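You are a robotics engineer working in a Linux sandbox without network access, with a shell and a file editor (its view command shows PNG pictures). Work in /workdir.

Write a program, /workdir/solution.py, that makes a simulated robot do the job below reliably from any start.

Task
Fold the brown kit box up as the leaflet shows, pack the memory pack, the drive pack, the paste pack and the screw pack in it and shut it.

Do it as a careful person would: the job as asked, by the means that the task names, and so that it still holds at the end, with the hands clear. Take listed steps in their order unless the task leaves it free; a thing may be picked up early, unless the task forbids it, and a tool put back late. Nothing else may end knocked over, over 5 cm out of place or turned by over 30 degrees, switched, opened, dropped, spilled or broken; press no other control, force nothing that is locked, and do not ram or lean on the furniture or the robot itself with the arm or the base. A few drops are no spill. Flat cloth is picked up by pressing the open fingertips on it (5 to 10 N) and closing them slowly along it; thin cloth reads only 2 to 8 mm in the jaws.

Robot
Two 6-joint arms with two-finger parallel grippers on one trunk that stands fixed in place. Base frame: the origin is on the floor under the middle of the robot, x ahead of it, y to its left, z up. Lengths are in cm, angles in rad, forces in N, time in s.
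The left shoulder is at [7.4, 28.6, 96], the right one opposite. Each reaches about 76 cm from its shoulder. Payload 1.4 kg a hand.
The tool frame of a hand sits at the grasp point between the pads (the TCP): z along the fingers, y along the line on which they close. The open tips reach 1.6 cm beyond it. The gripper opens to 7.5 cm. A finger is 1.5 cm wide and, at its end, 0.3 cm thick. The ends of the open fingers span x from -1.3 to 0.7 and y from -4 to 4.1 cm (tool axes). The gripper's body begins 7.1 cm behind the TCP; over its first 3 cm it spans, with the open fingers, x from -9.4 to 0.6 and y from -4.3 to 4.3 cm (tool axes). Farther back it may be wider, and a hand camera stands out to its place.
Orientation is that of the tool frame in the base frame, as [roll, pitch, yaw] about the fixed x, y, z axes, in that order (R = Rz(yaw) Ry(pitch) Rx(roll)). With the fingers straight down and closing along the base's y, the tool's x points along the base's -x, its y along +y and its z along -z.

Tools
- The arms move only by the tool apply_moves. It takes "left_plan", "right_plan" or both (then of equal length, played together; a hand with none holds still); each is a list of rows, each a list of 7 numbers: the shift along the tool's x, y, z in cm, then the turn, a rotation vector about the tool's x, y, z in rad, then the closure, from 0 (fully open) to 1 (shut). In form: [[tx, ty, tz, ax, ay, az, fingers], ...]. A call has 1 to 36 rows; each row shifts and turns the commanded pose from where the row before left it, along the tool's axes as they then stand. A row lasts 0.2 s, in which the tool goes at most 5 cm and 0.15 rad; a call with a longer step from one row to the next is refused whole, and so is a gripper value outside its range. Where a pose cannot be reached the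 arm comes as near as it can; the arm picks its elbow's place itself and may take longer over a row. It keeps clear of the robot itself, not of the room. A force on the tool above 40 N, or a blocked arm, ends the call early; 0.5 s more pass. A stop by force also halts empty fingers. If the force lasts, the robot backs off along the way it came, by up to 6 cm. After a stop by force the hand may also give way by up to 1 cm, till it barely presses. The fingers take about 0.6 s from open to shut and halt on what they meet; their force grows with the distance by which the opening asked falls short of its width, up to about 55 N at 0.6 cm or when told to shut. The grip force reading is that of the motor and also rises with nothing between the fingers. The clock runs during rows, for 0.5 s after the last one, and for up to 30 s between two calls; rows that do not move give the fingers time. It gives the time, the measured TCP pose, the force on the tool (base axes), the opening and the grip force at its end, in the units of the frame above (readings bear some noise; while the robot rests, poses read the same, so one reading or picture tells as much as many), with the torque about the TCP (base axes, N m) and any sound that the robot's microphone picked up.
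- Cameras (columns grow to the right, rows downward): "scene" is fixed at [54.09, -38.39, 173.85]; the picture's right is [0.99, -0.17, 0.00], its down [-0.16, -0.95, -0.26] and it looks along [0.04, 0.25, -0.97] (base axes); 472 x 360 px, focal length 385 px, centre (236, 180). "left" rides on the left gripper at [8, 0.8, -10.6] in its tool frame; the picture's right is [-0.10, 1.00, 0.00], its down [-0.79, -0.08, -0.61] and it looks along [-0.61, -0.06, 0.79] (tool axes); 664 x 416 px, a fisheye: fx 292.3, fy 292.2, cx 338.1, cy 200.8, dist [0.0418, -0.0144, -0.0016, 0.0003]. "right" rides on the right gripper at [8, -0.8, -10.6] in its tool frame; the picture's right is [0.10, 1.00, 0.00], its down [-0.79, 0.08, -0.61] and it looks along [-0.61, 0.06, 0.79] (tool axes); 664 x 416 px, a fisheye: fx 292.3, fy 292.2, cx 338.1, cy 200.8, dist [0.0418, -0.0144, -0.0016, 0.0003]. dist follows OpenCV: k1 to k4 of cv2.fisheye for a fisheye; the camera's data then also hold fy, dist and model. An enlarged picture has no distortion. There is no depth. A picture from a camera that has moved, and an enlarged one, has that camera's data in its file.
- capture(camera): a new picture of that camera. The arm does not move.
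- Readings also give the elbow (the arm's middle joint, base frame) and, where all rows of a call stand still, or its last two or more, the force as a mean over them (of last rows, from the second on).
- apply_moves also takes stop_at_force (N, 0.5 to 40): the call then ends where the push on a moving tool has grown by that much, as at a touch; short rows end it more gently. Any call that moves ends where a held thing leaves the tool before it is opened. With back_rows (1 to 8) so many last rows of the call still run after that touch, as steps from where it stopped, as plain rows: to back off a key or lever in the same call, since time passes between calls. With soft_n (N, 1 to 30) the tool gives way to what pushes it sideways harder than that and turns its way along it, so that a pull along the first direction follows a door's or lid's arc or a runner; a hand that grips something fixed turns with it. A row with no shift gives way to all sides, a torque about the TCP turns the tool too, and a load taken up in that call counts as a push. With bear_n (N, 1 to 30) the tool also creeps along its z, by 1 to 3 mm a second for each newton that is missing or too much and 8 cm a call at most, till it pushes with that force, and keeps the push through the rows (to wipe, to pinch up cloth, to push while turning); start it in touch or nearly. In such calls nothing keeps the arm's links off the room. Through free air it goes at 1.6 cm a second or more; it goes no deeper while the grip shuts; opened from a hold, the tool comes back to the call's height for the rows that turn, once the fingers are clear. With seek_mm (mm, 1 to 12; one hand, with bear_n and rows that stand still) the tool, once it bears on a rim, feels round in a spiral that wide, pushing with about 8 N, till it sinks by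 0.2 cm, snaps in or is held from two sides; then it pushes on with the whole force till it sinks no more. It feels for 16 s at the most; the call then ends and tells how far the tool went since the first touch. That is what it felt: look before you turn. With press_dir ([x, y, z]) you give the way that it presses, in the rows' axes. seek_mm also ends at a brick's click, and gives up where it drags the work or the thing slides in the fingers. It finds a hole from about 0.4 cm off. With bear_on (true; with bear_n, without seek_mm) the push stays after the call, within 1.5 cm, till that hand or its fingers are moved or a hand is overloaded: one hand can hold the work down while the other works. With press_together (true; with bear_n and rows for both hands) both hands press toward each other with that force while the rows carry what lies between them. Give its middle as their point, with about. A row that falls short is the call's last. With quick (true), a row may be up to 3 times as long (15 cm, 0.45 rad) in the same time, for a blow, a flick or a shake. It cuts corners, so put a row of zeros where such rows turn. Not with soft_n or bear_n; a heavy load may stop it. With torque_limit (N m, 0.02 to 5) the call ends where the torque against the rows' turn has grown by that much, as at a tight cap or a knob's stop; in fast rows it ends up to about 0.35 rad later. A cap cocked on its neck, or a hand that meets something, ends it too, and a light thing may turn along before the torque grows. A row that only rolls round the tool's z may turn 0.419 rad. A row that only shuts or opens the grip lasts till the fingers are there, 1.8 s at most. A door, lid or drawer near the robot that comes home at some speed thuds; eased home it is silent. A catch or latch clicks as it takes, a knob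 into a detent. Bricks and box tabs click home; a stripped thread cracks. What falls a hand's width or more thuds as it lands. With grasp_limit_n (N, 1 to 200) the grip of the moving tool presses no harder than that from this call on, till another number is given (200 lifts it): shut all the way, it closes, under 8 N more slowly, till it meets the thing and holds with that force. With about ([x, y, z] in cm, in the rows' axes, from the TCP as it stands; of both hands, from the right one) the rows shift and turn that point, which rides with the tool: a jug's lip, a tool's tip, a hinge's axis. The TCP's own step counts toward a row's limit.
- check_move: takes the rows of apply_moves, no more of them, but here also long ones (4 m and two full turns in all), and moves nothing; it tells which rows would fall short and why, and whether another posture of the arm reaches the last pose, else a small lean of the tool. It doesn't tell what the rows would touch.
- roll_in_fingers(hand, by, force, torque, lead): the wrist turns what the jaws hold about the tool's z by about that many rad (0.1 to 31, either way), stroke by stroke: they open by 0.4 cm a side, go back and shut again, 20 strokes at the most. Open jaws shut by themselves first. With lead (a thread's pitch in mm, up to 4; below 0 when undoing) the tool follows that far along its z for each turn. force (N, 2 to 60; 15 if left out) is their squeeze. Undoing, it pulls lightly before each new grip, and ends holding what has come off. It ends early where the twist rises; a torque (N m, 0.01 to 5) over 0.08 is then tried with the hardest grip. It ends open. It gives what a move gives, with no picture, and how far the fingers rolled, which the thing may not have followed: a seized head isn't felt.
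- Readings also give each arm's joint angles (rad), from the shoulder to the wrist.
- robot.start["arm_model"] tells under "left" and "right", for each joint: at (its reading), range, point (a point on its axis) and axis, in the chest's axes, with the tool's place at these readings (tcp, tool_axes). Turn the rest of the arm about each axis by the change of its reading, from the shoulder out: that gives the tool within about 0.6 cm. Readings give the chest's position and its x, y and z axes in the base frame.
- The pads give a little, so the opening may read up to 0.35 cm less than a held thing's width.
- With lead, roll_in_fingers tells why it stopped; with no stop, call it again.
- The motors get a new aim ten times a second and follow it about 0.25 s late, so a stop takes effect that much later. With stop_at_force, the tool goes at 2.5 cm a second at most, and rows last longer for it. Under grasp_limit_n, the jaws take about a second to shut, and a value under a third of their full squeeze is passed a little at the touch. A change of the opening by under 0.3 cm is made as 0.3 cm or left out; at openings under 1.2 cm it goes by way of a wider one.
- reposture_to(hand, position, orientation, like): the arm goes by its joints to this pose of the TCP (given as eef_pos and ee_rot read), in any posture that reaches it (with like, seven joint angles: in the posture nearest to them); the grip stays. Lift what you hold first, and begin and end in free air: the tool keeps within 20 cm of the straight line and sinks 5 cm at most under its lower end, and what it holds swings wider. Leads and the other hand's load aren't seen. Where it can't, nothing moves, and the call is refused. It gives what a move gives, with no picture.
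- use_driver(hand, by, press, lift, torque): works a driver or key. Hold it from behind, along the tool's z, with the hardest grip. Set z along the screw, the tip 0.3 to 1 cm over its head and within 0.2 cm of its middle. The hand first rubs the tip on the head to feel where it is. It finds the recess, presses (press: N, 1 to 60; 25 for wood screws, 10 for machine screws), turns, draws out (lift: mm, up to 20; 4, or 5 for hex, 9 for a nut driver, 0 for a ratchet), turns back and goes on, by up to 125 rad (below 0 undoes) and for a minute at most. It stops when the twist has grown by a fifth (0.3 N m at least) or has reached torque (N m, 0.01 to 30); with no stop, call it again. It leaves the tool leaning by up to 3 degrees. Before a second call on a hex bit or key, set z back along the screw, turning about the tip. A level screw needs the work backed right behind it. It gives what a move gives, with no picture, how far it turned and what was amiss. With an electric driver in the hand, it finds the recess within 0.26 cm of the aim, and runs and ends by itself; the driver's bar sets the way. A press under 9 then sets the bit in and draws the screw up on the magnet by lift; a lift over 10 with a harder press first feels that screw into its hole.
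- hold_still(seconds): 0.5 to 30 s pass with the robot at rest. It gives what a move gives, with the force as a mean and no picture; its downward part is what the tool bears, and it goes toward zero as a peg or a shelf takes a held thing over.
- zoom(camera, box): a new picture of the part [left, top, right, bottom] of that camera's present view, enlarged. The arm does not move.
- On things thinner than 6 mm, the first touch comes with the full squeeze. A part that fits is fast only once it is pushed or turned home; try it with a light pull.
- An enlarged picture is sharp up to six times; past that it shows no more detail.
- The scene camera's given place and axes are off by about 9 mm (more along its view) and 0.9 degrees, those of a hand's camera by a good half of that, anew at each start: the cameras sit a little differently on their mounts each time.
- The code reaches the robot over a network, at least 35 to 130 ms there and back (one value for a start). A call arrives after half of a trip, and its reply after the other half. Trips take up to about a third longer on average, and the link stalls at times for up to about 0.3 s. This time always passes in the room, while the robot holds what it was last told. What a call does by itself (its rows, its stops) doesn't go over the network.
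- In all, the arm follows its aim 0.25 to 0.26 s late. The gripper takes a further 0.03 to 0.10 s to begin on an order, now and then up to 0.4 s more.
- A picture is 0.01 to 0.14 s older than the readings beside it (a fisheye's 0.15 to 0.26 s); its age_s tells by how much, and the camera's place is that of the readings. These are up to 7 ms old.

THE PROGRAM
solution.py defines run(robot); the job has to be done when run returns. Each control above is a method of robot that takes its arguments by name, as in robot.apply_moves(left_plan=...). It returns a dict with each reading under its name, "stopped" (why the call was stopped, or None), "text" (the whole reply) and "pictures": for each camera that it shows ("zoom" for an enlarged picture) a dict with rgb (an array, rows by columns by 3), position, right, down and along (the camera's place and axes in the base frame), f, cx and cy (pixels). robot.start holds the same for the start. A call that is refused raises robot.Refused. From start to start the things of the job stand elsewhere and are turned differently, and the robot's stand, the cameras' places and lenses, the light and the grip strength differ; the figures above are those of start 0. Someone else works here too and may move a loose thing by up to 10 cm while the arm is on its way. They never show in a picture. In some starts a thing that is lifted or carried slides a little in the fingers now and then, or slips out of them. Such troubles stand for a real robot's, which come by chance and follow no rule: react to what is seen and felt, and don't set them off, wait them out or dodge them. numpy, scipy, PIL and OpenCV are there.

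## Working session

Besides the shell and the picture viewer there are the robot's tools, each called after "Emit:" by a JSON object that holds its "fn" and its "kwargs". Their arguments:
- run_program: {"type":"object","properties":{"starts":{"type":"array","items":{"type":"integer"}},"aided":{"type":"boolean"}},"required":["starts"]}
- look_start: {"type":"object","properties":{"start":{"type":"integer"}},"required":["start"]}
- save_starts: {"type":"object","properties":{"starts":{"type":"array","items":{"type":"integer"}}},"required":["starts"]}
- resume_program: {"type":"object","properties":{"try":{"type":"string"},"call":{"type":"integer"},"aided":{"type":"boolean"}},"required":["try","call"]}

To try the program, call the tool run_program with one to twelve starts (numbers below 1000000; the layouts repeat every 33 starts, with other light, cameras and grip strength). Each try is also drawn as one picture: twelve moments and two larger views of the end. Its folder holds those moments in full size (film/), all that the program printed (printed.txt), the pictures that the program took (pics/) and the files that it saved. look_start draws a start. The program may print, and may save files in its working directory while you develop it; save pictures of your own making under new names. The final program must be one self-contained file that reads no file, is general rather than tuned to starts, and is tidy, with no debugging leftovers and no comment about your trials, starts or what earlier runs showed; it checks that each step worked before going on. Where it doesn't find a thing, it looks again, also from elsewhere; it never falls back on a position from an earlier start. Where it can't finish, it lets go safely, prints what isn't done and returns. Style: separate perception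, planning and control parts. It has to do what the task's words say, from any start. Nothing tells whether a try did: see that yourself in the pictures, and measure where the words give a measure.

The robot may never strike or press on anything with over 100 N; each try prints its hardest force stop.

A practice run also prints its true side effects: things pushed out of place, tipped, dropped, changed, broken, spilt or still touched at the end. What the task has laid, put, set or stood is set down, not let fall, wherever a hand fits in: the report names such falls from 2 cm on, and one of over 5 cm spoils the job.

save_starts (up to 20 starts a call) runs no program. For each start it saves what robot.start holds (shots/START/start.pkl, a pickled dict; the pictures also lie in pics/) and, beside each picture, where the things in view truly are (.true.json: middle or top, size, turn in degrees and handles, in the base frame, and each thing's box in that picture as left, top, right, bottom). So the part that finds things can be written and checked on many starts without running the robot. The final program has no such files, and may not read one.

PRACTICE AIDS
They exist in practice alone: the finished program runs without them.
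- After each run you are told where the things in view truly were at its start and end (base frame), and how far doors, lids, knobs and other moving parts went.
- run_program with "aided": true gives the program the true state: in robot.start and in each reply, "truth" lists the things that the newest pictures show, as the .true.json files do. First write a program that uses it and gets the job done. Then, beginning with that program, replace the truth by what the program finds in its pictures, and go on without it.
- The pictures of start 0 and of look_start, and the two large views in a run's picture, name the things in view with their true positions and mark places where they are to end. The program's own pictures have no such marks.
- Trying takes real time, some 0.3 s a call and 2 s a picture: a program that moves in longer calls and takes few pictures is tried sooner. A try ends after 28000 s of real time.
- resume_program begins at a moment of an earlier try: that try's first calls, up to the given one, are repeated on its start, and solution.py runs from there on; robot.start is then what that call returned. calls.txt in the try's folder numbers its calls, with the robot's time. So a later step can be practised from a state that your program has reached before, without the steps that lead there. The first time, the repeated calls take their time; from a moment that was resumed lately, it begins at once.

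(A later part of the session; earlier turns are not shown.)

```bash
cd /workdir; cat src/30_perception.py
```

```text
# ======================================================================== perception: pictures

def opened(mask, size):
    return cv2.morphologyEx(mask.astype(np.uint8), cv2.MORPH_OPEN, np.ones((size, size), np.uint8))


class View:
    """A picture, the kinds of surface in it, and where its camera stood."""

    def __init__(self, picture, arm=None):
        self.lens, self.arm = picture, arm
        axes = np.column_stack([picture[name] for name in ("right", "down", "along")])
        self.pose = pose(picture["position"], turn(turn_vec(axes)))
        if arm:
            self.q, self.mount = arm.rest, inv(forward(arm.side, arm.q)) @ self.pose
            self.pose = self.placed(arm.errors)
        logs = np.log(cv2.GaussianBlur(picture["rgb"].astype(np.float32), (0, 0), 0.7) + 6)
        self.warm, self.tint, bright = (logs @ np.float32(mix) for mix in ([1, 0, -1], [-1, 2, -1], [1 / 3] * 3))
        plain = (np.abs(self.tint - 0.15) < 0.3) & (bright > 3)
        blue = self.warm[plain & (self.warm < -0.25)]
        self.table_warm = np.median(blue) if len(blue) > 500 else -0.58
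        warm = self.warm - np.clip(0.6 * (self.table_warm + 0.58), -0.1, 0.1)
        self.table, self.card = plain & (warm < -0.2), plain & (warm > 0.29)
        self.known = 1 - cv2.dilate(opened(~(self.table | self.card), 6), np.ones((5, 5), np.uint8))
        self.brown = np.clip(warm / 0.4, -1, 1)
        dx, dy = (cv2.Sobel(bright, -1, *order) / 8 for order in ((1, 0), (0, 1)))
        self.contrast = cv2.GaussianBlur(np.dstack([dx * dx, 2 * dx * dy, dy * dy]), (0, 0), 1.3)

    def placed(self, errors):
        """The hand camera's pose, given its arm's errors."""
        return self.arm.pose_at(self.q, errors) @ self.mount @ pose(errors[9:12], turn(errors[12:15]))

    @property
    def eye(self):
        return self.pose[:3, 3]

    def project(self, points):
        d, lens = (points - self.eye) @ self.pose[:3, :3], self.lens
        across = np.maximum(norm(d[..., :2]), 1e-9)
        angle = np.arctan2(across, d[..., 2])
        spread = angle * np.polyval([*lens["dist"][::-1], 1], angle ** 2) if "dist" in lens else np.tan(np.minimum(angle, 1.5))
        return d[..., :2] * (spread / across)[..., None] * [lens["f"], lens.get("fy", lens["f"])] + [lens["cx"] - 0.5, lens["cy"] - 0.5]

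    @staticmethod
    def read(layer, pixels):
        """A layer's values at a table of pixels; zero outside the picture."""
        if not pixels.size:
            return np.zeros(pixels.shape[:-1] + layer.shape[2:])
        return cv2.remap(layer.astype(np.float32, copy=False), pixels.astype(np.float32), None, cv2.INTER_LINEAR)

    def at(self, layer, points):
        return self.read(layer, self.project(points))


# ======================================================================== perception: the box

def blank_raster():
    """Which panel, counted from one, covers each square millimetre of the flat blank."""
    raster = np.zeros((600, 600), np.uint8)
    for number, name in enumerate(NAMES, 1):
        cv2.fillPoly(raster, [np.int32((PANELS[name].outline[:, ::-1] + 30) * 160 - 8)], number, shift=4)
    return raster


def panel_at(flat):
    cell = np.clip((flat[..., :2] + 30) * 10, 0, 599).astype(int)
    return RASTER[cell[..., 0], cell[..., 1]].astype(int) - 1


def blank_edges():
    """Points along the panels' outlines, with the way out of the panel, its number, and whether the card is cut there."""
    rows = []
    for number, name in enumerate(NAMES):
        outline = PANELS[name].outline
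        for a, b in zip(outline, np.roll(outline, -1, 0)):
            out = unit(b - a)[::-1] * [1, -1]
            out *= -1 if inside(outline, (a + b) / 2 + 0.02 * out) else 1
            count = int(norm(b - a) / 0.7)
            rows += [[*(a + (b - a) * (k + 0.5) / count), 0, *out, 0, number] for k in range(count)]
    rows = np.array(rows)
    points, outs, numbers = rows[:, :3], rows[:, 3:6], rows[:, 6].astype(int)
    parents = np.array([NAMES.index(PANELS[name].parent or name) for name in NAMES])
    beyond = panel_at(points + 0.25 * outs)
    return points, outs, numbers, (beyond < 0) | ((parents[beyond] != numbers) & (parents[numbers] != beyond))


RASTER = blank_raster()
EDGE_POINTS, EDGE_OUTS, EDGE_PANELS, EDGE_CUT = blank_edges()
Edges = namedtuple("Edges", "panel flat point pixel normal rim")
Edges.__doc__ = "Points of the card's edges that a view should show; rim tells which have the table behind them."
Sighting = namedtuple("Sighting", "box angles")


def panel_poses(sighting):
    return sighting.box @ np.array(list(frames(sighting.angles).values()))


def card_depth(poses, eye, points):
    """How far beyond each point the sight line through it first meets card."""
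    back = inv(poses)
    start, ends = spot(back, eye)[:, None], apply(back, points)
    share = start[..., 2] / np.where(ends[..., 2] == start[..., 2], 1e-9, start[..., 2] - ends[..., 2])
    met = (share > 0) & (panel_at(start + share[..., None] * (ends - start)) == np.arange(len(poses))[:, None])
    return np.where(met, share - 1, np.inf).min(0) * norm(points - eye)


def visible_edges(view, poses):
    T = poses[EDGE_PANELS]
    middle, out, face = spot(T, EDGE_POINTS), rotate(T, EDGE_OUTS), T[:, :3, 2]
    sight = unit(view.eye - middle)
    along, cut_seen = np.cross(face, out), (out * sight).sum(1)
    aside = unit(np.cross(along, sight))
    aside *= np.sign((aside * out).sum(1))[:, None]
    behind = card_depth(poses, view.eye, middle + 0.4 * aside)
    rim = np.isinf(behind)
    keep = (card_depth(poses, view.eye, middle - 0.1 * aside) > -0.5) & (rim | EDGE_CUT & (behind > 0.7))
    keep &= norm(np.cross(along, sight)) > 0.4
    flat = EDGE_POINTS + np.outer(CARD / 2 * np.sign((face * aside).sum(1)) * (rim | (cut_seen < 0.1)), UP)
    point = spot(T[keep], flat[keep])
    pixel = view.project(point)
    normal = unit(view.project(point + 0.1 * along[keep]) - pixel)[:, ::-1] * [1, -1]
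    normal *= np.sign((normal * (view.project(point + 0.1 * aside[keep]) - pixel)).sum(1))[:, None]
    return Edges(EDGE_PANELS[keep], flat[keep], point, pixel, normal, rim[keep])


def edge_response(view, edges, reach):
    """How much the picture looks like each edge at each pixel across it, and where it can tell."""
    pixels = edges.pixel[:, None] + np.arange(-reach - 3, reach + 4)[:, None] * edges.normal[:, None]
    brown, (x, y) = view.read(view.brown, pixels), edges.normal.T
    contrast = np.sqrt(np.abs(view.read(view.contrast, pixels[:, 3:-3]) @ np.c_[x * x, x * y, y * y][..., None]))[..., 0]
    step = (brown[:, 1:-5] + brown[:, 2:-4] - brown[:, 4:-2] - brown[:, 5:-1]) / 3.4
    line = 1.3 * contrast / (contrast + 0.04) - 0.15 + np.minimum(brown[:, 6:], 0)
    known = view.read(view.known, pixels[:, 3:-3]) > 0.9
    return np.where(edges.rim[:, None], step, line) + np.minimum(brown[:, :-6], 0), known


def panel_scores(views, sighting):
    """For each panel, how well its edges lie on those in the pictures, and how many of their points show."""
    poses, totals = panel_poses(sighting), np.zeros((2, len(NAMES)))
    for view in views:
        edges = visible_edges(view, poses)
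        response, known = edge_response(view, edges, 2)
        for total, weights in zip(totals, (known[:, 2] * (response.max(1) - 0.4), known[:, 2])):
            total += np.bincount(edges.panel, weights, len(NAMES))
    return totals


def agreement(views, sighting):
    score, count = panel_scores(views, sighting).sum(1)
    return score / (count + 20)


def pivot(view):
    return spot(view.arm.pose_at(view.q), [0, 0, TIP]) if view.arm else view.eye


def fit(views, guess, reaches, box_spread, angle_spread, view_spread):
    """Draws the model's edges onto those in the pictures, searching ever fewer pixels across them.

    The box's pose, its folds and each camera's pose may stray by their spreads. Gives the fitted
    sighting, and for each view its camera's shift and turn with how firmly these are fixed.
    """
    spread = np.r_[box_spread * np.array([1, 1, 0.05]), np.full(len(HINGES), angle_spread),
                   np.tile(np.repeat(view_spread, 3), len(views))]
    own, x, moved = 3 + len(HINGES), np.zeros(len(spread)), [copy.copy(view) for view in views]
    pivots = [pivot(view) for view in views]

    def sighting(x):
        return Sighting(guess.box @ pose([x[0], x[1], 0], rz(x[2])),
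                        {name: guess.angles[name] + change for name, change in zip(HINGES, x[3:own])})

    for reach in reaches:
        poses, rows, misses, weights = panel_poses(sighting(x)), [], [], []
        slopes = np.array([(panel_poses(sighting(x + step)) - poses) / 1e-4 if free else 0 * poses
                           for step, free in zip(1e-4 * np.eye(len(x))[:own], spread > 1e-5)])
        for n, view in enumerate(moved):
            twist = x[own + 6 * n:own + 6 * n + 6]
            view.pose = pose(pivots[n] + twist[:3], turn(twist[3:])) @ pose(-pivots[n]) @ views[n].pose
            edges = visible_edges(view, poses)
            response, known = edge_response(view, edges, reach + 1)
            best = 1 + np.where(known, response - 0.15 * np.linspace(-1, 1, 2 * reach + 3) ** 2, -1)[:, 1:-1].argmax(1)
            before, peak, after = (response[np.arange(len(best)), best + k] for k in (-1, 0, 1))
            misses.append(best - reach - 1 + np.clip((after - before) / np.maximum(4 * peak - 2 * before - 2 * after, 1e-3), -0.5, 0.5))
            weights.append(known[np.arange(len(best)), best] * np.clip(3 * (peak - 0.35), 0, 1) * np.where(edges.rim, 1, 0.6))
            pull = np.stack([((view.project(edges.point + d) - edges.pixel) * edges.normal).sum(1) for d in np.eye(3) / 100], 1) * 100
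            row = np.zeros((len(pull), len(x)))
            row[:, :own] = (spot(slopes[:, edges.panel], edges.flat) * pull).sum(-1).T
            row[:, own + 6 * n:own + 6 * n + 6] = -np.c_[pull, np.cross(edges.point - pivots[n], pull)]
            rows.append(row)
        rows, misses, weights, step = np.vstack(rows) * spread, np.concatenate(misses), np.concatenate(weights) / 4, 0 * x
        for scale in np.geomspace(max(reach, 3), 1 + reach / 8, 5):
            weighted = rows.T * weights / (1 + ((misses - rows @ step) / scale) ** 2) ** 2
            firmness = weighted @ rows
            step = np.linalg.solve(firmness + np.eye(len(x)), weighted @ misses - x / spread)
        x = x + step * spread
    firmness = firmness / np.outer(spread, spread)
    return sighting(x), [(view.pose, firmness[k:k + 6, k:k + 6]) for view, k in zip(moved, range(own, len(x), 6))]


FIXED = 1e-6
CELL = 0.5
GRID = np.stack(np.meshgrid(np.arange(0, 100, CELL), np.arange(-70, 80, CELL), [TABLE], indexing="ij"), -1)[:, :, 0]


def on_table(eye, points):
    return eye + (points - eye) * ((eye[2] - TABLE) / (eye[2] - points[..., 2]))[..., None]


def locate(views, guess, yaws, within):
    """The pose at which the card's outline, folded as guessed, best covers the brown in the pictures."""
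    plans = [view.at((view.card * 1.0 - view.table - 0.3 * (1 - view.known)), GRID[::2, ::2]) for view in views]
    plans, corner = [np.pad(plan, 30) for plan in plans], GRID[0, 0]
    far = norm(GRID[::2, ::2] - guess.box[:3, 3]) > within
    best = (-np.inf, None)
    for yaw in yaws:
        poses, cover = panel_poses(guess._replace(box=guess.box @ pose(R=rz(yaw)))), 0
        for view, plan in zip(views, plans):
            shape = np.zeros((61, 61), np.float32)
            for T, name in zip(poses, NAMES):
                outline = on_table(view.eye, apply(T, np.pad(PANELS[name].outline, ((0, 0), (0, 1))))) - guess.box[:3, 3]
                cv2.fillPoly(shape, [np.int32((outline[:, 1::-1] + 30) * 16)], 1, shift=4)
            cover = cover + cv2.matchTemplate(plan, shape, cv2.TM_CCORR)
        cell = np.unravel_index(np.where(far, -np.inf, cover).argmax(), cover.shape)
        if cover[cell] > best[0]:
            best = (cover[cell], pose(corner + [*cell, 0], guess.box[:3, :3] @ rz(yaw)))
    return guess._replace(box=best[1])


def scan(views, sighting, name):
    """The sighting with this crease at the angle that suits the pictures best."""
    options = [sighting._replace(angles={**sighting.angles, name: a})
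               for a in (sighting.angles[name], *np.arange(0, 112, 1.5 if name in ("back", "lid", "front") else 4))]
    scores = np.array([panel_scores(views, option)[0].sum() for option in options])
    scores[0] += 2
    return options[scores.argmax()]


CALIBRATED = (0.1, 0.004)


def refine(views, guess):
    """Fits the box from a guess, and seeks the angle of each panel that does not show where it should."""
    found = fit(views, guess, (22, 14, 8, 5), 2, 2, CALIBRATED)[0]
    for name in HINGES:
        score, count = panel_scores(views, found)[:, [NAMES.index(member) for member in family(name)]]
        if name != "top" and score[0] < 0.2 * count[0] + 1 and score.sum() < 0.3 * count.sum() + 1:
            found = fit(views, scan(views, found, name), (5,), 0.5, 2, CALIBRATED)[0]
    return fit(views, found, (6, 4, 3), 0.5, 3, CALIBRATED)[0]


def track(views, guesses):
    """The sighting that suits the pictures best, and how well; a box that is far from its guessed place is sought."""
    def best(options):
        return max(((agreement(views, found), found) for found in options), key=lambda option: option[0])

    rough = best(fit(views, guess, (22, 14, 8, 5), 2, 5, CALIBRATED)[0] for guess in guesses)
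    if rough[0] < 0.22:
        sought = [locate(views, locate(views, guess, rad(np.arange(-60, 61, 6)), 20), rad(np.arange(-6, 7, 2)), 5)
                  for guess in guesses]
        rough = best([rough[1]] + [fit(views, guess, (22, 14, 8, 5), 2, 5, CALIBRATED)[0] for guess in sought])
    return best([refine(views, rough[1])])


# ======================================================================== perception: the arms' errors

FLAT = dict.fromkeys(HINGES, 0.0)
ERROR_SPREAD = np.r_[0.012, 0.018, 0.012, [0.04] * 3, 1.2, 0.5, 0.4, [0.4] * 3, [0.007] * 3]


def resect(view, box, spread):
    """Where the camera stood as seen from the flat blank, with a matrix that weighs a shift and turn from there."""
    guess = Sighting(box, FLAT)
    own = copy.copy(view)
    if spread[0] > 0.5:
        own.pose = box @ inv(locate([view], guess, rad(np.arange(-9, 10, 3)), 8).box) @ view.pose
    (camera, firmness), = fit([own], guess, (24, 16, 10, 6, 4, 3), FIXED, FIXED, spread)[1]
    own.pose = camera
    if agreement([own], guess) < 0.25:
        return None
    doubt = np.linalg.inv(firmness + 1e-3 * np.eye(6)) + np.diag(np.repeat([0.07, 0.003], 3) ** 2)
    return inv(box) @ camera, np.linalg.cholesky(np.linalg.inv(doubt)).T


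def adjust(fixes, arms, box):
    """Sets the arms' errors so that the cameras stand where they were found from the blank; gives the blank's pose."""
    def unpack(x):
        return box @ pose([x[0], x[1], 0], rz(x[2])), dict(zip(SIDES, x[3:].reshape(2, -1) * ERROR_SPREAD))

    def misses(x):
        blank, errors = unpack(x)
        rows = [x[:3] / 5, x[3:]]
        for view, camera, weights in fixes:
            D = view.placed(errors[view.arm.side]) @ inv(blank @ camera)
            rows.append(weights @ np.r_[spot(D, tips[view]) - tips[view], turn_vec(D[:3, :3])])
        return np.concatenate(rows)

    tips = {view: pivot(view) for view, _, _ in fixes}
    start = np.concatenate([np.zeros(3)] + [arms[side].errors / ERROR_SPREAD for side in SIDES])
    blank, errors = unpack(least_squares(misses, start, loss="soft_l1", f_scale=2, max_nfev=12).x)
    for side in SIDES:
        arms[side].errors = errors[side]
    for view, _, _ in fixes:
        view.pose = view.placed(view.arm.errors)
    return blank


# ======================================================================== perception: the packs and the table

def pack_colour(view, name):
    warm, tint = view.warm, view.tint
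    return {"drive": (warm < view.table_warm - 0.32) & (np.abs(tint) < 0.5), "memory": (tint < -0.45) & (warm > 0.45),
            "paste": (tint > 0.6) & (np.abs(warm) < 0.55), "screw": (tint > 0.55) & (warm > 0.75)}[name]


BEARINGS = np.c_[np.cos(rad(np.arange(0, 360, 10))), np.sin(rad(np.arange(0, 360, 10)))]


def pack_candidates(view, name, around, within):
    """Poses at which a block of the pack's size has the outline of a patch of its colour, each with its misfit."""
    size, step = PACKS[name], 0.12
    axis = np.arange(-within - 6, within + 6, step)
    plane = np.stack(np.meshgrid(axis, axis, [0], indexing="ij"), -1)[:, :, 0] + around
    mask = np.uint8(view.at(pack_colour(view, name), plane) > 0.5)
    mask = opened(cv2.morphologyEx(opened(mask, 2), cv2.MORPH_CLOSE, np.ones((7, 7), np.uint8)), 3)
    found = []
    for contour in cv2.findContours(mask, cv2.RETR_EXTERNAL, cv2.CHAIN_APPROX_SIMPLE)[0]:
        hull = cv2.convexHull(contour)
        if 0.6 < cv2.contourArea(hull) * step ** 2 / (size[0] * size[1]) < 2.6:
            corners = plane[hull[:, 0, 1], hull[:, 0, 0], :2]
            sight = view.eye - [*corners.mean(0), around[2]]
            reach = (corners @ BEARINGS.T).max(0) + step / 2 - size[2] / 2 * np.abs(BEARINGS @ sight[:2]) / sight[2]
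            yaws = rad(np.arange(0, 180, 0.5))
            left = reach - np.abs(BEARINGS @ rz(yaws)[:, :2, :2]) @ size[:2] / 2
            centres = 2 * left @ BEARINGS / len(BEARINGS)
            left -= centres @ BEARINGS.T
            misfit = np.sqrt((left ** 2).mean(1) - 0.6 * left.mean(1) ** 2)
            best = misfit.argmin()
            if norm(centres[best] - around[:2]) < within:
                found.append((misfit[best], pose([*centres[best], around[2]], rz(yaws[best]))))
    return found


def find_pack(views, name, around, within):
    """The pack's pose as most views show it, or None. Near and steep views count the more."""
    found = [(T, unit(view.eye - T[:3, 3])[2] / (misfit + 0.003 * norm(view.eye - T[:3, 3])) ** 2)
             for view in views for misfit, T in pack_candidates(view, name, np.asarray(around, float), within) if misfit < 0.36]
    if not found:
        return None
    poses, weights = (np.array(part) for part in zip(*found))
    near = norm(poses[:, None, :3, 3] - poses[:, :3, 3]) < 1.5
    weights = weights * near[(near @ weights).argmax()]
    return pose(weights @ poses[:, :3, 3] / weights.sum(), rz(np.angle(weights @ np.exp(2j * heading(poses))) / 2))


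def find_tray(packs):
    """The tray's pose from the packs that lie on it in a row."""
    places = np.array([T[:3, 3] for T in packs.values()])
    along = np.linalg.svd(places - places.mean(0))[2][0]
    return pose([*places.mean(0)[:2], TABLE], rz(np.arctan2(along[1], along[0]) - np.pi / 2))


def convex_cells(cells):
    mask = np.zeros(GRID.shape[:2], np.uint8)
    return cv2.fillConvexPoly(mask, cv2.convexHull(np.int32(cells[:, ::-1])), 1) > 0


def map_table(views, box, tray):
    """Which cells of the grid the table covers, which of them are bare, and points on what stands about.

    What lies beyond the table as seen from the robot counts as standing there, up to where a camera saw past it.
    """
    def seen_bare(points):
        bare = np.zeros(points.shape[:-1], bool)
        for view in views:
            ground = on_table(view.eye, points)
            steep = (points[..., 2] < view.eye[2] - 3) & (unit(view.eye - ground)[..., 2] > 0.4)
            bare |= steep & (view.at(opened(view.table, 3), ground) > 0.9)
        return bare

    blank = ndimage.binary_dilation(panel_at(apply(inv(box), GRID)) >= 0, iterations=2)
    on_tray = block_distance(np.abs(apply(inv(tray), GRID)[..., :2]) - TRAY[:2] / 2) < 1.5
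    bare = ndimage.binary_opening(seen_bare(GRID) | blank, iterations=2)
    parts = ndimage.label(bare)[0]
    bare = parts == np.bincount(parts[blank & bare]).argmax()
    cells, robot = np.argwhere(bare | on_tray), -GRID[0, 0, :2] / CELL
    table = convex_cells(np.argwhere(bare))
    taken = ndimage.binary_opening(convex_cells(np.vstack([cells, robot + 4 * (cells - robot)])) & ~bare & ~on_tray, iterations=3)
    columns = GRID[::4, ::4][taken[::4, ::4]][:, None] + np.outer(np.arange(1, 30, 2), UP)
    solid = np.cumsum(seen_bare(columns), 1) == 0
    return table, taken, columns[solid]
```

```bash
cd /workdir; cat src/40_planning.py src/42_viewing.py src/47_moving.py
```

```text
# ======================================================================== planning: room for the arms

Way = namedtuple("Way", "pose width force at", defaults=(OPEN, np.zeros(3), np.array([0, 0, TIP])))
Way.__doc__ = "A stop on a hand's way: pose, opening, the force to exert and its point in the tool frame."


def stacked(ways):
    """One Way of arrays from a list of stops, which become its last index."""
    return Way(*(np.stack(part, np.ndim(ways[0].width)) for part in zip(*ways)))


def picked(ways, index):
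    return Way(*(part[index] for part in ways))


def placed(T, way):
    return way._replace(pose=T @ way.pose, force=rotate(T, way.force))


def shifted(way, shift):
    return way._replace(pose=pose(shift) @ way.pose)


def unloaded(way):
    return way._replace(force=0 * way.force)


def touch(R, at, place, width, force=(0, 0, 0)):
    """The stop at which the tool's point `at` lies on `place`."""
    T = pose(np.asarray(place, float) - rotate(R, at), R)
    zero = np.zeros(T.shape[:-2] + (3,))
    return Way(T, zero[..., 0] + width, zero + force, zero + at)


def pointing(pitch=90, bearing=0, roll=0):
    """Fingers `pitch` degrees below the level toward `bearing`; at roll 0 the camera is underneath."""
    return rz(rad(bearing)) @ ry(rad(pitch)) @ TOOL_AXES @ rz(rad(roll))


def joint_slack(q):
    return np.minimum(np.minimum(q - Q_LOW, Q_HIGH - q).min(-1), 2.95 - q[..., 2])


def body_slack(side, q, width):
    corners = apply(forward(side, q), on_hand(HAND_CORNERS, width))
    return np.where(np.abs(corners[..., 1]) < 47, corners[..., 0], 99).min(-1) - BODY_FRONT


def slack(arm, way):
    """Least margin, about in rad, of the joints to their ends and of the hand to the robot's body."""
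    q, stretch = arm.solve(way.pose)
    told = q + lead(arm.side, q, way)
    return np.min([0.15 * stretch, joint_slack(q), joint_slack(told), 0.3 * (told[..., 2] - FORE_BEND),
                   0.08 + 0.1 * body_slack(arm.side, q, way.width), 0.08 + 0.1 * body_slack(arm.side, told, way.width),
                   0.08 + 4 * (0.25 - np.abs(told - q).max(-1))], 0)


def balls(arm, q, width):
    """Centres of the balls that cover the whole arm."""
    points, _, T = arm_chain(arm.side, q + arm.errors[:6])
    return np.concatenate([apply(T, on_hand(HAND_BALLS, width)), LINK_SHARES @ points], -2) + arm.errors[6:9]


def stop_balls(arm, way):
    """The balls where the arm stands at these stops and where it is told to go."""
    q = arm.joints_for(way.pose)
    return np.stack([balls(arm, q, way.width), balls(arm, q + lead(arm.side, q, way), way.width)], -3)


def apart(a, b, chosen=slice(None)):
    """The least distance of each posture of one arm from all the postures of the other."""
    radii = GUARD_RADII[chosen].astype(np.float32)
    a, b = a[..., chosen, :].astype(np.float32), b[..., chosen, :].astype(np.float32).reshape(-1, 3)
    squares = (a * a).sum(-1)[..., None] + (b * b).sum(-1) - 2 * (a.reshape(-1, 3) @ b.T).reshape(*a.shape[:-1], len(b))
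    return ((np.sqrt(np.maximum(squares, 0)) - np.resize(radii, len(b))).min(-1) - radii).min(-1)


class Room:
    """Where the box is, how it is folded, and what else the hands have to keep clear of."""

    def __init__(self):
        self.box = None
        self.angles = dict.fromkeys(HINGES, 0.0)
        self.table = self.taken = self.tray = None
        self.fixed, self.packs = np.zeros((0, 3)), {}
        self.things = self.fixed

    def take_stock(self, skip=()):
        """Gathers the points of everything but the box that the hands keep clear of."""
        tray = apply(self.tray @ pose(TRAY[2] / 2 * UP), block_points(TRAY, 1.2))
        rim = tray[(np.abs(apply(inv(self.tray), tray)[:, :2]) > TRAY[:2] / 2 - 0.1).any(1)]
        self.things = np.vstack([self.fixed, rim] + [apply(T, block_points(PACKS[name], 1.4))
                                                     for name, T in self.packs.items() if name not in skip])

    def card(self):
        return np.zeros((0, 3)) if self.box is None else apply(self.box, standing(self.angles))

    def margin(self, arm, q, width):
        """How far the arm keeps from the table and from things that are no part of the job."""
        T = arm.pose_at(q)
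        least = apply(T, on_hand(HAND_CORNERS, width))[..., 2].min(-1) - TABLE + 0.5
        centres = balls(arm, q, width)
        low, high = centres.reshape(-1, 3).min(0) - 7, centres.reshape(-1, 3).max(0) + 7
        near = self.things[((self.things > low) & (self.things < high)).all(1)]
        if len(near):
            squares = (centres * centres).sum(-1)[..., None] + (near * near).sum(-1) - 2 * centres @ near.T
            least = np.minimum(least, (np.sqrt(np.maximum(squares.min(-1), 0)) - BALL_RADII).min(-1))
        return least


def card_margin(way, card):
    return hand_clearance(way.pose, way.width, card).min(-1, initial=9)


def park_way(side, width=OPEN):
    return touch(pointing(80, -20 * MIRROR[side]), [0, 0, TIP], [30, -38 * MIRROR[side], TABLE + 19], width)


def find_route(arm, other, room, start, goal, width, load=None):
    """Joint angles through which the arm gets from start to goal without touching anything, or None."""
    card = room.card()
    rival = np.vstack([balls(other, other.q, other.width)[None], stop_balls(other, other.goal)])
    ends = arm.pose_at(np.array([start, goal]))
    wanted = np.array([0.15, 1.0, 2.5, 1.5, 1.5, 1.0, 1.5])

    def margins(q):
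        T = arm.pose_at(q)
        tips = apply(T, [[0, -width / 2, TIP], [0, width / 2, TIP]])[..., 2].min(-1) - TABLE
        near = card_margin(Way(T, width), card)
        if load is not None and len(card):
            near = np.minimum(near, norm(apply(T, load)[:, :, None] - card).min((1, 2)))
        return T, np.stack([joint_slack(q) + 0.1, body_slack(arm.side, q, width), tips, near,
                            room.margin(arm, q, width), apart(balls(arm, q, width), rival),
                            10 * (q[:, 2] - FORE_BEND - 0.1)], -1)

    at_ends = margins(np.array([start, goal]))[1]
    if at_ends[1, 5] < -0.5:
        return None

    def free(*stops):
        q = np.vstack([np.linspace(a, b, int(np.abs(b - a) @ [50, 50, 40, 25, 20, 10] / 2.5) + 3)
                       for a, b in zip(stops, stops[1:])])
        for part in np.array_split(q, len(q) // 24 + 1):
            T, have = margins(part)
            far, angle = gap(T[:, None], ends)
            need = np.minimum(wanted, (at_ends + wanted * ((far + 8 * angle) / 12 - 0.15)[..., None]).min(1))
            if (have < need).any():
                return False
        return True

    def exits(q, T):
        found = [[q]]
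        for shift in (4 * UP, -5 * T[:3, 2], 9 * UP, -11 * T[:3, 2], 6 * UP - 6 * T[:3, 2]):
            out, stretch = arm.solve(pose(np.outer([0.5, 1], shift)) @ T)
            if stretch.min() > 0 and free(q, *out):
                found.append([q, *out])
        return found

    if free(start, goal):
        return [goal]
    outs, ins = exits(start, ends[0]), exits(goal, ends[1])
    for out, into in sorted(itertools.product(outs, ins), key=lambda pair: len(pair[0]) + len(pair[1])):
        if free(out[-1], into[-1]):
            return out[1:] + into[::-1]
    return grow_route(arm.side, outs, ins, free)


def grow_route(side, outs, ins, free):
    """Grows two trees of free joint moves until they meet, then cuts the corners."""
    random = np.random.default_rng(0)
    trees, weights = [outs, ins], np.array([5, 5, 4, 2.5, 2, 1])
    for count in range(500):
        R = pointing(random.uniform(35, 100), random.uniform(-60, 60), random.uniform(-100, 100))
        place = [random.uniform(24, 55), MIRROR[side] * random.uniform(-50, 15), TABLE + random.uniform(8, 32)]
        target, stretch = inverse(side, pose(place, R))
        if stretch < 0 or joint_slack(target) < 0.05:
            continue
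        here, there = trees[count % 2], trees[1 - count % 2]
        branch = min(here, key=lambda b: norm((b[-1] - target) * weights))
        step = branch[-1] + (target - branch[-1]) * min(1, 2.5 / norm((branch[-1] - target) * weights))
        if not free(branch[-1], step):
            continue
        here.append(branch + [step])
        for meet in sorted(there, key=lambda b: norm((b[-1] - step) * weights))[:2]:
            if free(step, meet[-1]):
                path = (here[-1] + meet[::-1])[::-1 if count % 2 else 1]
                for i in range(len(path) - 2, 0, -1):
                    if free(path[i - 1], path[i + 1]):
                        del path[i]
                return path[1:]
    return None


# ======================================================================== planning: where to look from

CAMERA = np.array([8, 0, -10.6])
Viewpoints = namedtuple("Viewpoints", "ways q share")


def in_sight(tools, points):
    """Whether the hand's camera sees each point past the open fingers."""
    x, y, z = np.moveaxis(unit(apply(inv(tools), points) - CAMERA), -1, 0)
    down = np.arctan2(-x, z)
    beside = np.abs(y) * CAMERA[0] / np.maximum(-x, 1e-6)
    hidden = (down > rad(31)) & (beside > 2.4) & (beside < 6.5) | (down > rad(54)) & (beside < 8)
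    return ~hidden & (down > rad(1)) & (down < rad(68)) & (np.abs(y) < 0.8)


def viewpoints(arm, room, points, heights, clear=3.0):
    """Stops from which the arm's camera looks at these points, with the share of them that it sees."""
    turned, centre = pointing(*TURNS[TURNS[:, 0] > 50].T), (points.min(0) + points.max(0)) / 2
    sights = unit([[-0.4, aside, 1] for aside in (0, -0.45, 0.45)])
    R, sight, height = (np.array(part) for part in zip(*itertools.product(turned, sights, heights)))
    ray = rotate(R, sight)
    eyes = centre + ray * ((TABLE + height - centre[2]) / np.minimum(ray[:, 2], -0.1))[:, None]
    ways = touch(R, CAMERA, eyes, OPEN)
    keep = (ray[:, 2] < -0.6) & reachable(arm.side, ways.pose)
    ways = picked(ways, keep)
    lowest = apply(ways.pose, on_hand(HAND_CORNERS, OPEN))[..., 2].min(1)
    ways = picked(ways, (slack(arm, ways) > 0.12) & (lowest > points[:, 2].max() + clear + 2))
    q = arm.joints_for(ways.pose)
    share = in_sight(ways.pose, points[::len(points) // 80 + 1]).mean(1)
    keep = thinned(np.argsort(-share), 260)
    keep = keep[[room.margin(arm, q[k:k + 1], OPEN)[0] > clear for k in keep]]
    return Viewpoints(picked(ways, keep), q[keep], share[keep])


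def varied_viewpoints(arm, room, count):
    """Stops for looking at the flat blank in postures that differ as much as may be."""
    found = viewpoints(arm, room, apply(room.box, card_points(room.angles)), (22, 31), 5.0)
    good = np.flatnonzero(found.share > 0.45)
    postures, chosen = found.q[good] * [1.5, 1, 1, 1.3, 1.5, 0.7], []
    for _ in range(min(count, len(good))):
        others = postures[chosen] if chosen else postures.mean(0)[None]
        chosen.append((norm(postures[:, None] - others).min(1) * found.share[good] ** 0.5).argmax())
    return [picked(found.ways, good[k]) for k in sorted(chosen, key=lambda k: postures[k, 5])]


def paired_viewpoints(rig, room, points, variant=0):
    """Stops from which both hands see the points at once; each variant gives others."""
    found, cost = {}, {}
    for side in SIDES:
        found[side] = own = viewpoints(rig[side], room, points, (30 + 3 * (variant % 2), 36))
        aside = MIRROR[side] * (own.ways.pose[:, 1, 3] - points[:, 1].mean())
        cost[side] = (4 * (1 - own.share) + 0.03 * norm(spot(own.ways.pose, CAMERA) - points.mean(0))
                      + 0.15 * np.abs(own.q - rig[side].q).max(1) + 0.05 * np.maximum(0, aside + 6)
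                      + bool(variant) * np.random.default_rng(variant).random(len(own.q)))
    best = {side: thinned(np.argsort(cost[side]), 40) for side in SIDES}
    if not all(len(best[side]) for side in SIDES):
        return {side: picked(found[side].ways, best[side][0]) for side in SIDES if len(best[side])}
    left, right = (balls(rig[side], found[side].q[best[side]], OPEN) for side in SIDES)
    between = np.array([apart(right, one) for one in left])
    total = cost["left"][best["left"], None] + cost["right"][best["right"]] + np.maximum(0, 5 - between) * np.where(between < 2, 9, 0.1)
    pair = np.unravel_index(total.argmin(), total.shape)
    return {side: picked(found[side].ways, best[side][k]) for side, k in zip(SIDES, pair)}


# ======================================================================== planning: moving the box

DRAG_SPOTS = {"floor": [(0, 0), (-5, 0), (5, 0), (0, -4), (0, 4), (-6.5, -4), (6.5, -4), (-6.5, 4), (6.5, 4)],
              "front": [(-7, -8.6), (0, -8.6), (7, -8.6)], "inner": [(-6.5, -14), (0, -14), (6.5, -14)],
              "back": [(-7, 8.6), (0, 8.6), (7, 8.6)], "lid": [(-6.5, 14), (6.5, 14), (0, 15), (-6.5, 20), (6.5, 20)]}
DRAG_PRESS = 9.0


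def course(start, target):
    """Poses of the box on its way."""
    far, angle = gap(start, target)
    return np.array([blend(start, target, s) for s in np.linspace(0, 1, int(max(far / 4, angle / 0.15)) + 3)])


def usable(room, arm, ways, cost, groups, most):
    """Of each group of ways, the best few that the arm can follow without touching anything."""
    found = np.flatnonzero(reachable(arm.side, ways.pose).all(1))
    least = slack(arm, picked(ways, found)).min(1)
    found, cost = found[least > 0.07], (cost[found] + 4 * np.maximum(0, 0.3 - least))[least > 0.07]
    chosen = np.concatenate([np.zeros(0, int)] + [
        thinned(np.flatnonzero(groups[found] == g)[np.argsort(cost[groups[found] == g])], most) for g in set(groups[found])])
    if len(chosen):
        own = picked(ways, found[chosen])
        chosen = chosen[room.margin(arm, arm.joints_for(own.pose), own.width).min(1) > 0.6]
    return found[chosen], cost[chosen]


def drag_plan(rig, room, target):
    """Fingertips press on the flat blank and slide it: one to shift it, two far apart to turn it as well."""
    flat = [name for name in DRAG_SPOTS if frames(room.angles)[name][2, 2] > np.cos(rad(4))]
    spots = np.array([[*at, CARD] for name in flat for at in DRAG_SPOTS[name]])
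    boxes, turned = course(room.box, target), pointing(*TURNS[TURNS[:, 0] > 50].T)
    which = np.repeat(np.arange(len(spots)), len(turned))
    R = np.tile(turned, (len(spots), 1, 1))[:, None]
    places = np.swapaxes(apply(boxes, spots), 0, 1)[which]
    ways = touch(R, fingertip(R), places, 0, DRAG_PRESS * (0.45 * unit(np.gradient(places, axis=1)) - UP))
    card = standing(room.angles)
    clear = np.ones(len(R), bool)
    for k in (0, -1) if len(card) else ():
        centres = apply(inv(boxes[k]) @ ways.pose[:, k], on_hand(HAND_BALLS, 0))
        clear &= (cKDTree(card).query(centres, distance_upper_bound=5)[0] - HAND_BALLS[:, 4]).min(1) > 0.6
    ways, which = picked(ways, clear), which[clear]
    best = {side: usable(room, rig[side], ways, 1 + ways.pose[:, 0, 2, 2], which, 12) for side in SIDES}
    options = []
    if gap(room.box, target)[1] < rad(4):
        options = [(cost + 0.1 * norm(spots[which[i]]), {side: i}) for side in SIDES for i, cost in zip(*best[side])]
    elif len(best["left"][0]) and len(best["right"][0]):
        (left, left_cost), (right, right_cost) = best["left"], best["right"]
        keys = [0, len(boxes) // 2, -1]
        own = {side: stop_balls(rig[side], picked(ways, np.ix_(best[side][0], keys)))[:, :, 1] for side in SIDES}
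        for n, (i, cost) in enumerate(zip(left, left_cost)):
            between = norm(spots[which[right]] - spots[which[i]])
            guard = np.min([apart(own["right"][:, k], own["left"][n, k]) for k in range(3)], 0)
            total = cost + right_cost + 30 / np.maximum(between, 1) + 0.3 * np.maximum(0, 4 - guard)
            options += [(total[k], {"left": i, "right": right[k]}) for k in np.flatnonzero((between > 15) & (guard > 1))]
    if not options:
        return None
    hands = {}
    for side, i in min(options, key=lambda option: option[0])[1].items():
        path = [picked(ways, (i, k)) for k in range(len(boxes))]
        first, last = unloaded(path[0]), unloaded(path[-1])
        hands[side] = {"near": [shifted(first, 1.5 * UP)], "press": [first, first._replace(force=-DRAG_PRESS * UP)],
                       "drag": path, "away": [last._replace(force=-DRAG_PRESS * UP), last, shifted(last, 1.5 * UP)]}
    return hands


def lead_plan(rig, room, target):
    """The jaws take a standing side wall from above and lead the box."""
    cost, grips = [], []
    for name in ("sideL", "sideR"):
        more, stop = astride(hinge_frame(room.angles, name), (0, -3, 3))
        x = 4.2 * np.cos(rad(room.angles[name]))
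        if room.angles[name] > 70:
            cost.append(more)
            grips.append(stop(x, 2.8, room.angles[name] - 90, width=3.0, finger=0))
    grips, boxes = Way(*(np.concatenate(part) for part in zip(*grips))), course(room.box, target)
    ways, card = stacked([placed(box, grips) for box in boxes]), standing(room.angles)
    options = [(total, side, i) for side in SIDES
               for i, total in zip(*usable(room, rig[side], ways, np.concatenate(cost), np.zeros(len(grips.width)), 30))]
    for _, side, i in sorted(options):
        if card_margin(picked(grips, i), card) > 0.3:
            path = [picked(ways, (i, k)) for k in range(len(boxes))]
            shut = [way._replace(width=0.0) for way in path]
            return {side: {"near": [shifted(path[0], 3.5 * UP), path[0]], "grip": shut[:1], "drag": shut,
                           "open": path[-1:], "away": [shifted(path[-1], 3.5 * UP)]}}
    return None


def move_plan(rig, room, target):
    """Named lists of stops for each hand that take the box to the target or part of the way, or None."""
    walled = max(room.angles["sideL"], room.angles["sideR"]) > 70
    shift = pose(target[:3, 3], room.box[:3, :3])
    goals = [target, blend(room.box, target, 0.5), shift, blend(room.box, shift, 0.5), blend(room.box, target, 0.25)]
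    for goal in goals:
        far, angle = gap(room.box, goal)
        for plan in (lead_plan, drag_plan) if walled else (drag_plan,):
            hands = (far > 1 or angle > rad(4)) and plan(rig, room, goal)
            if hands:
                return hands
    return None
```

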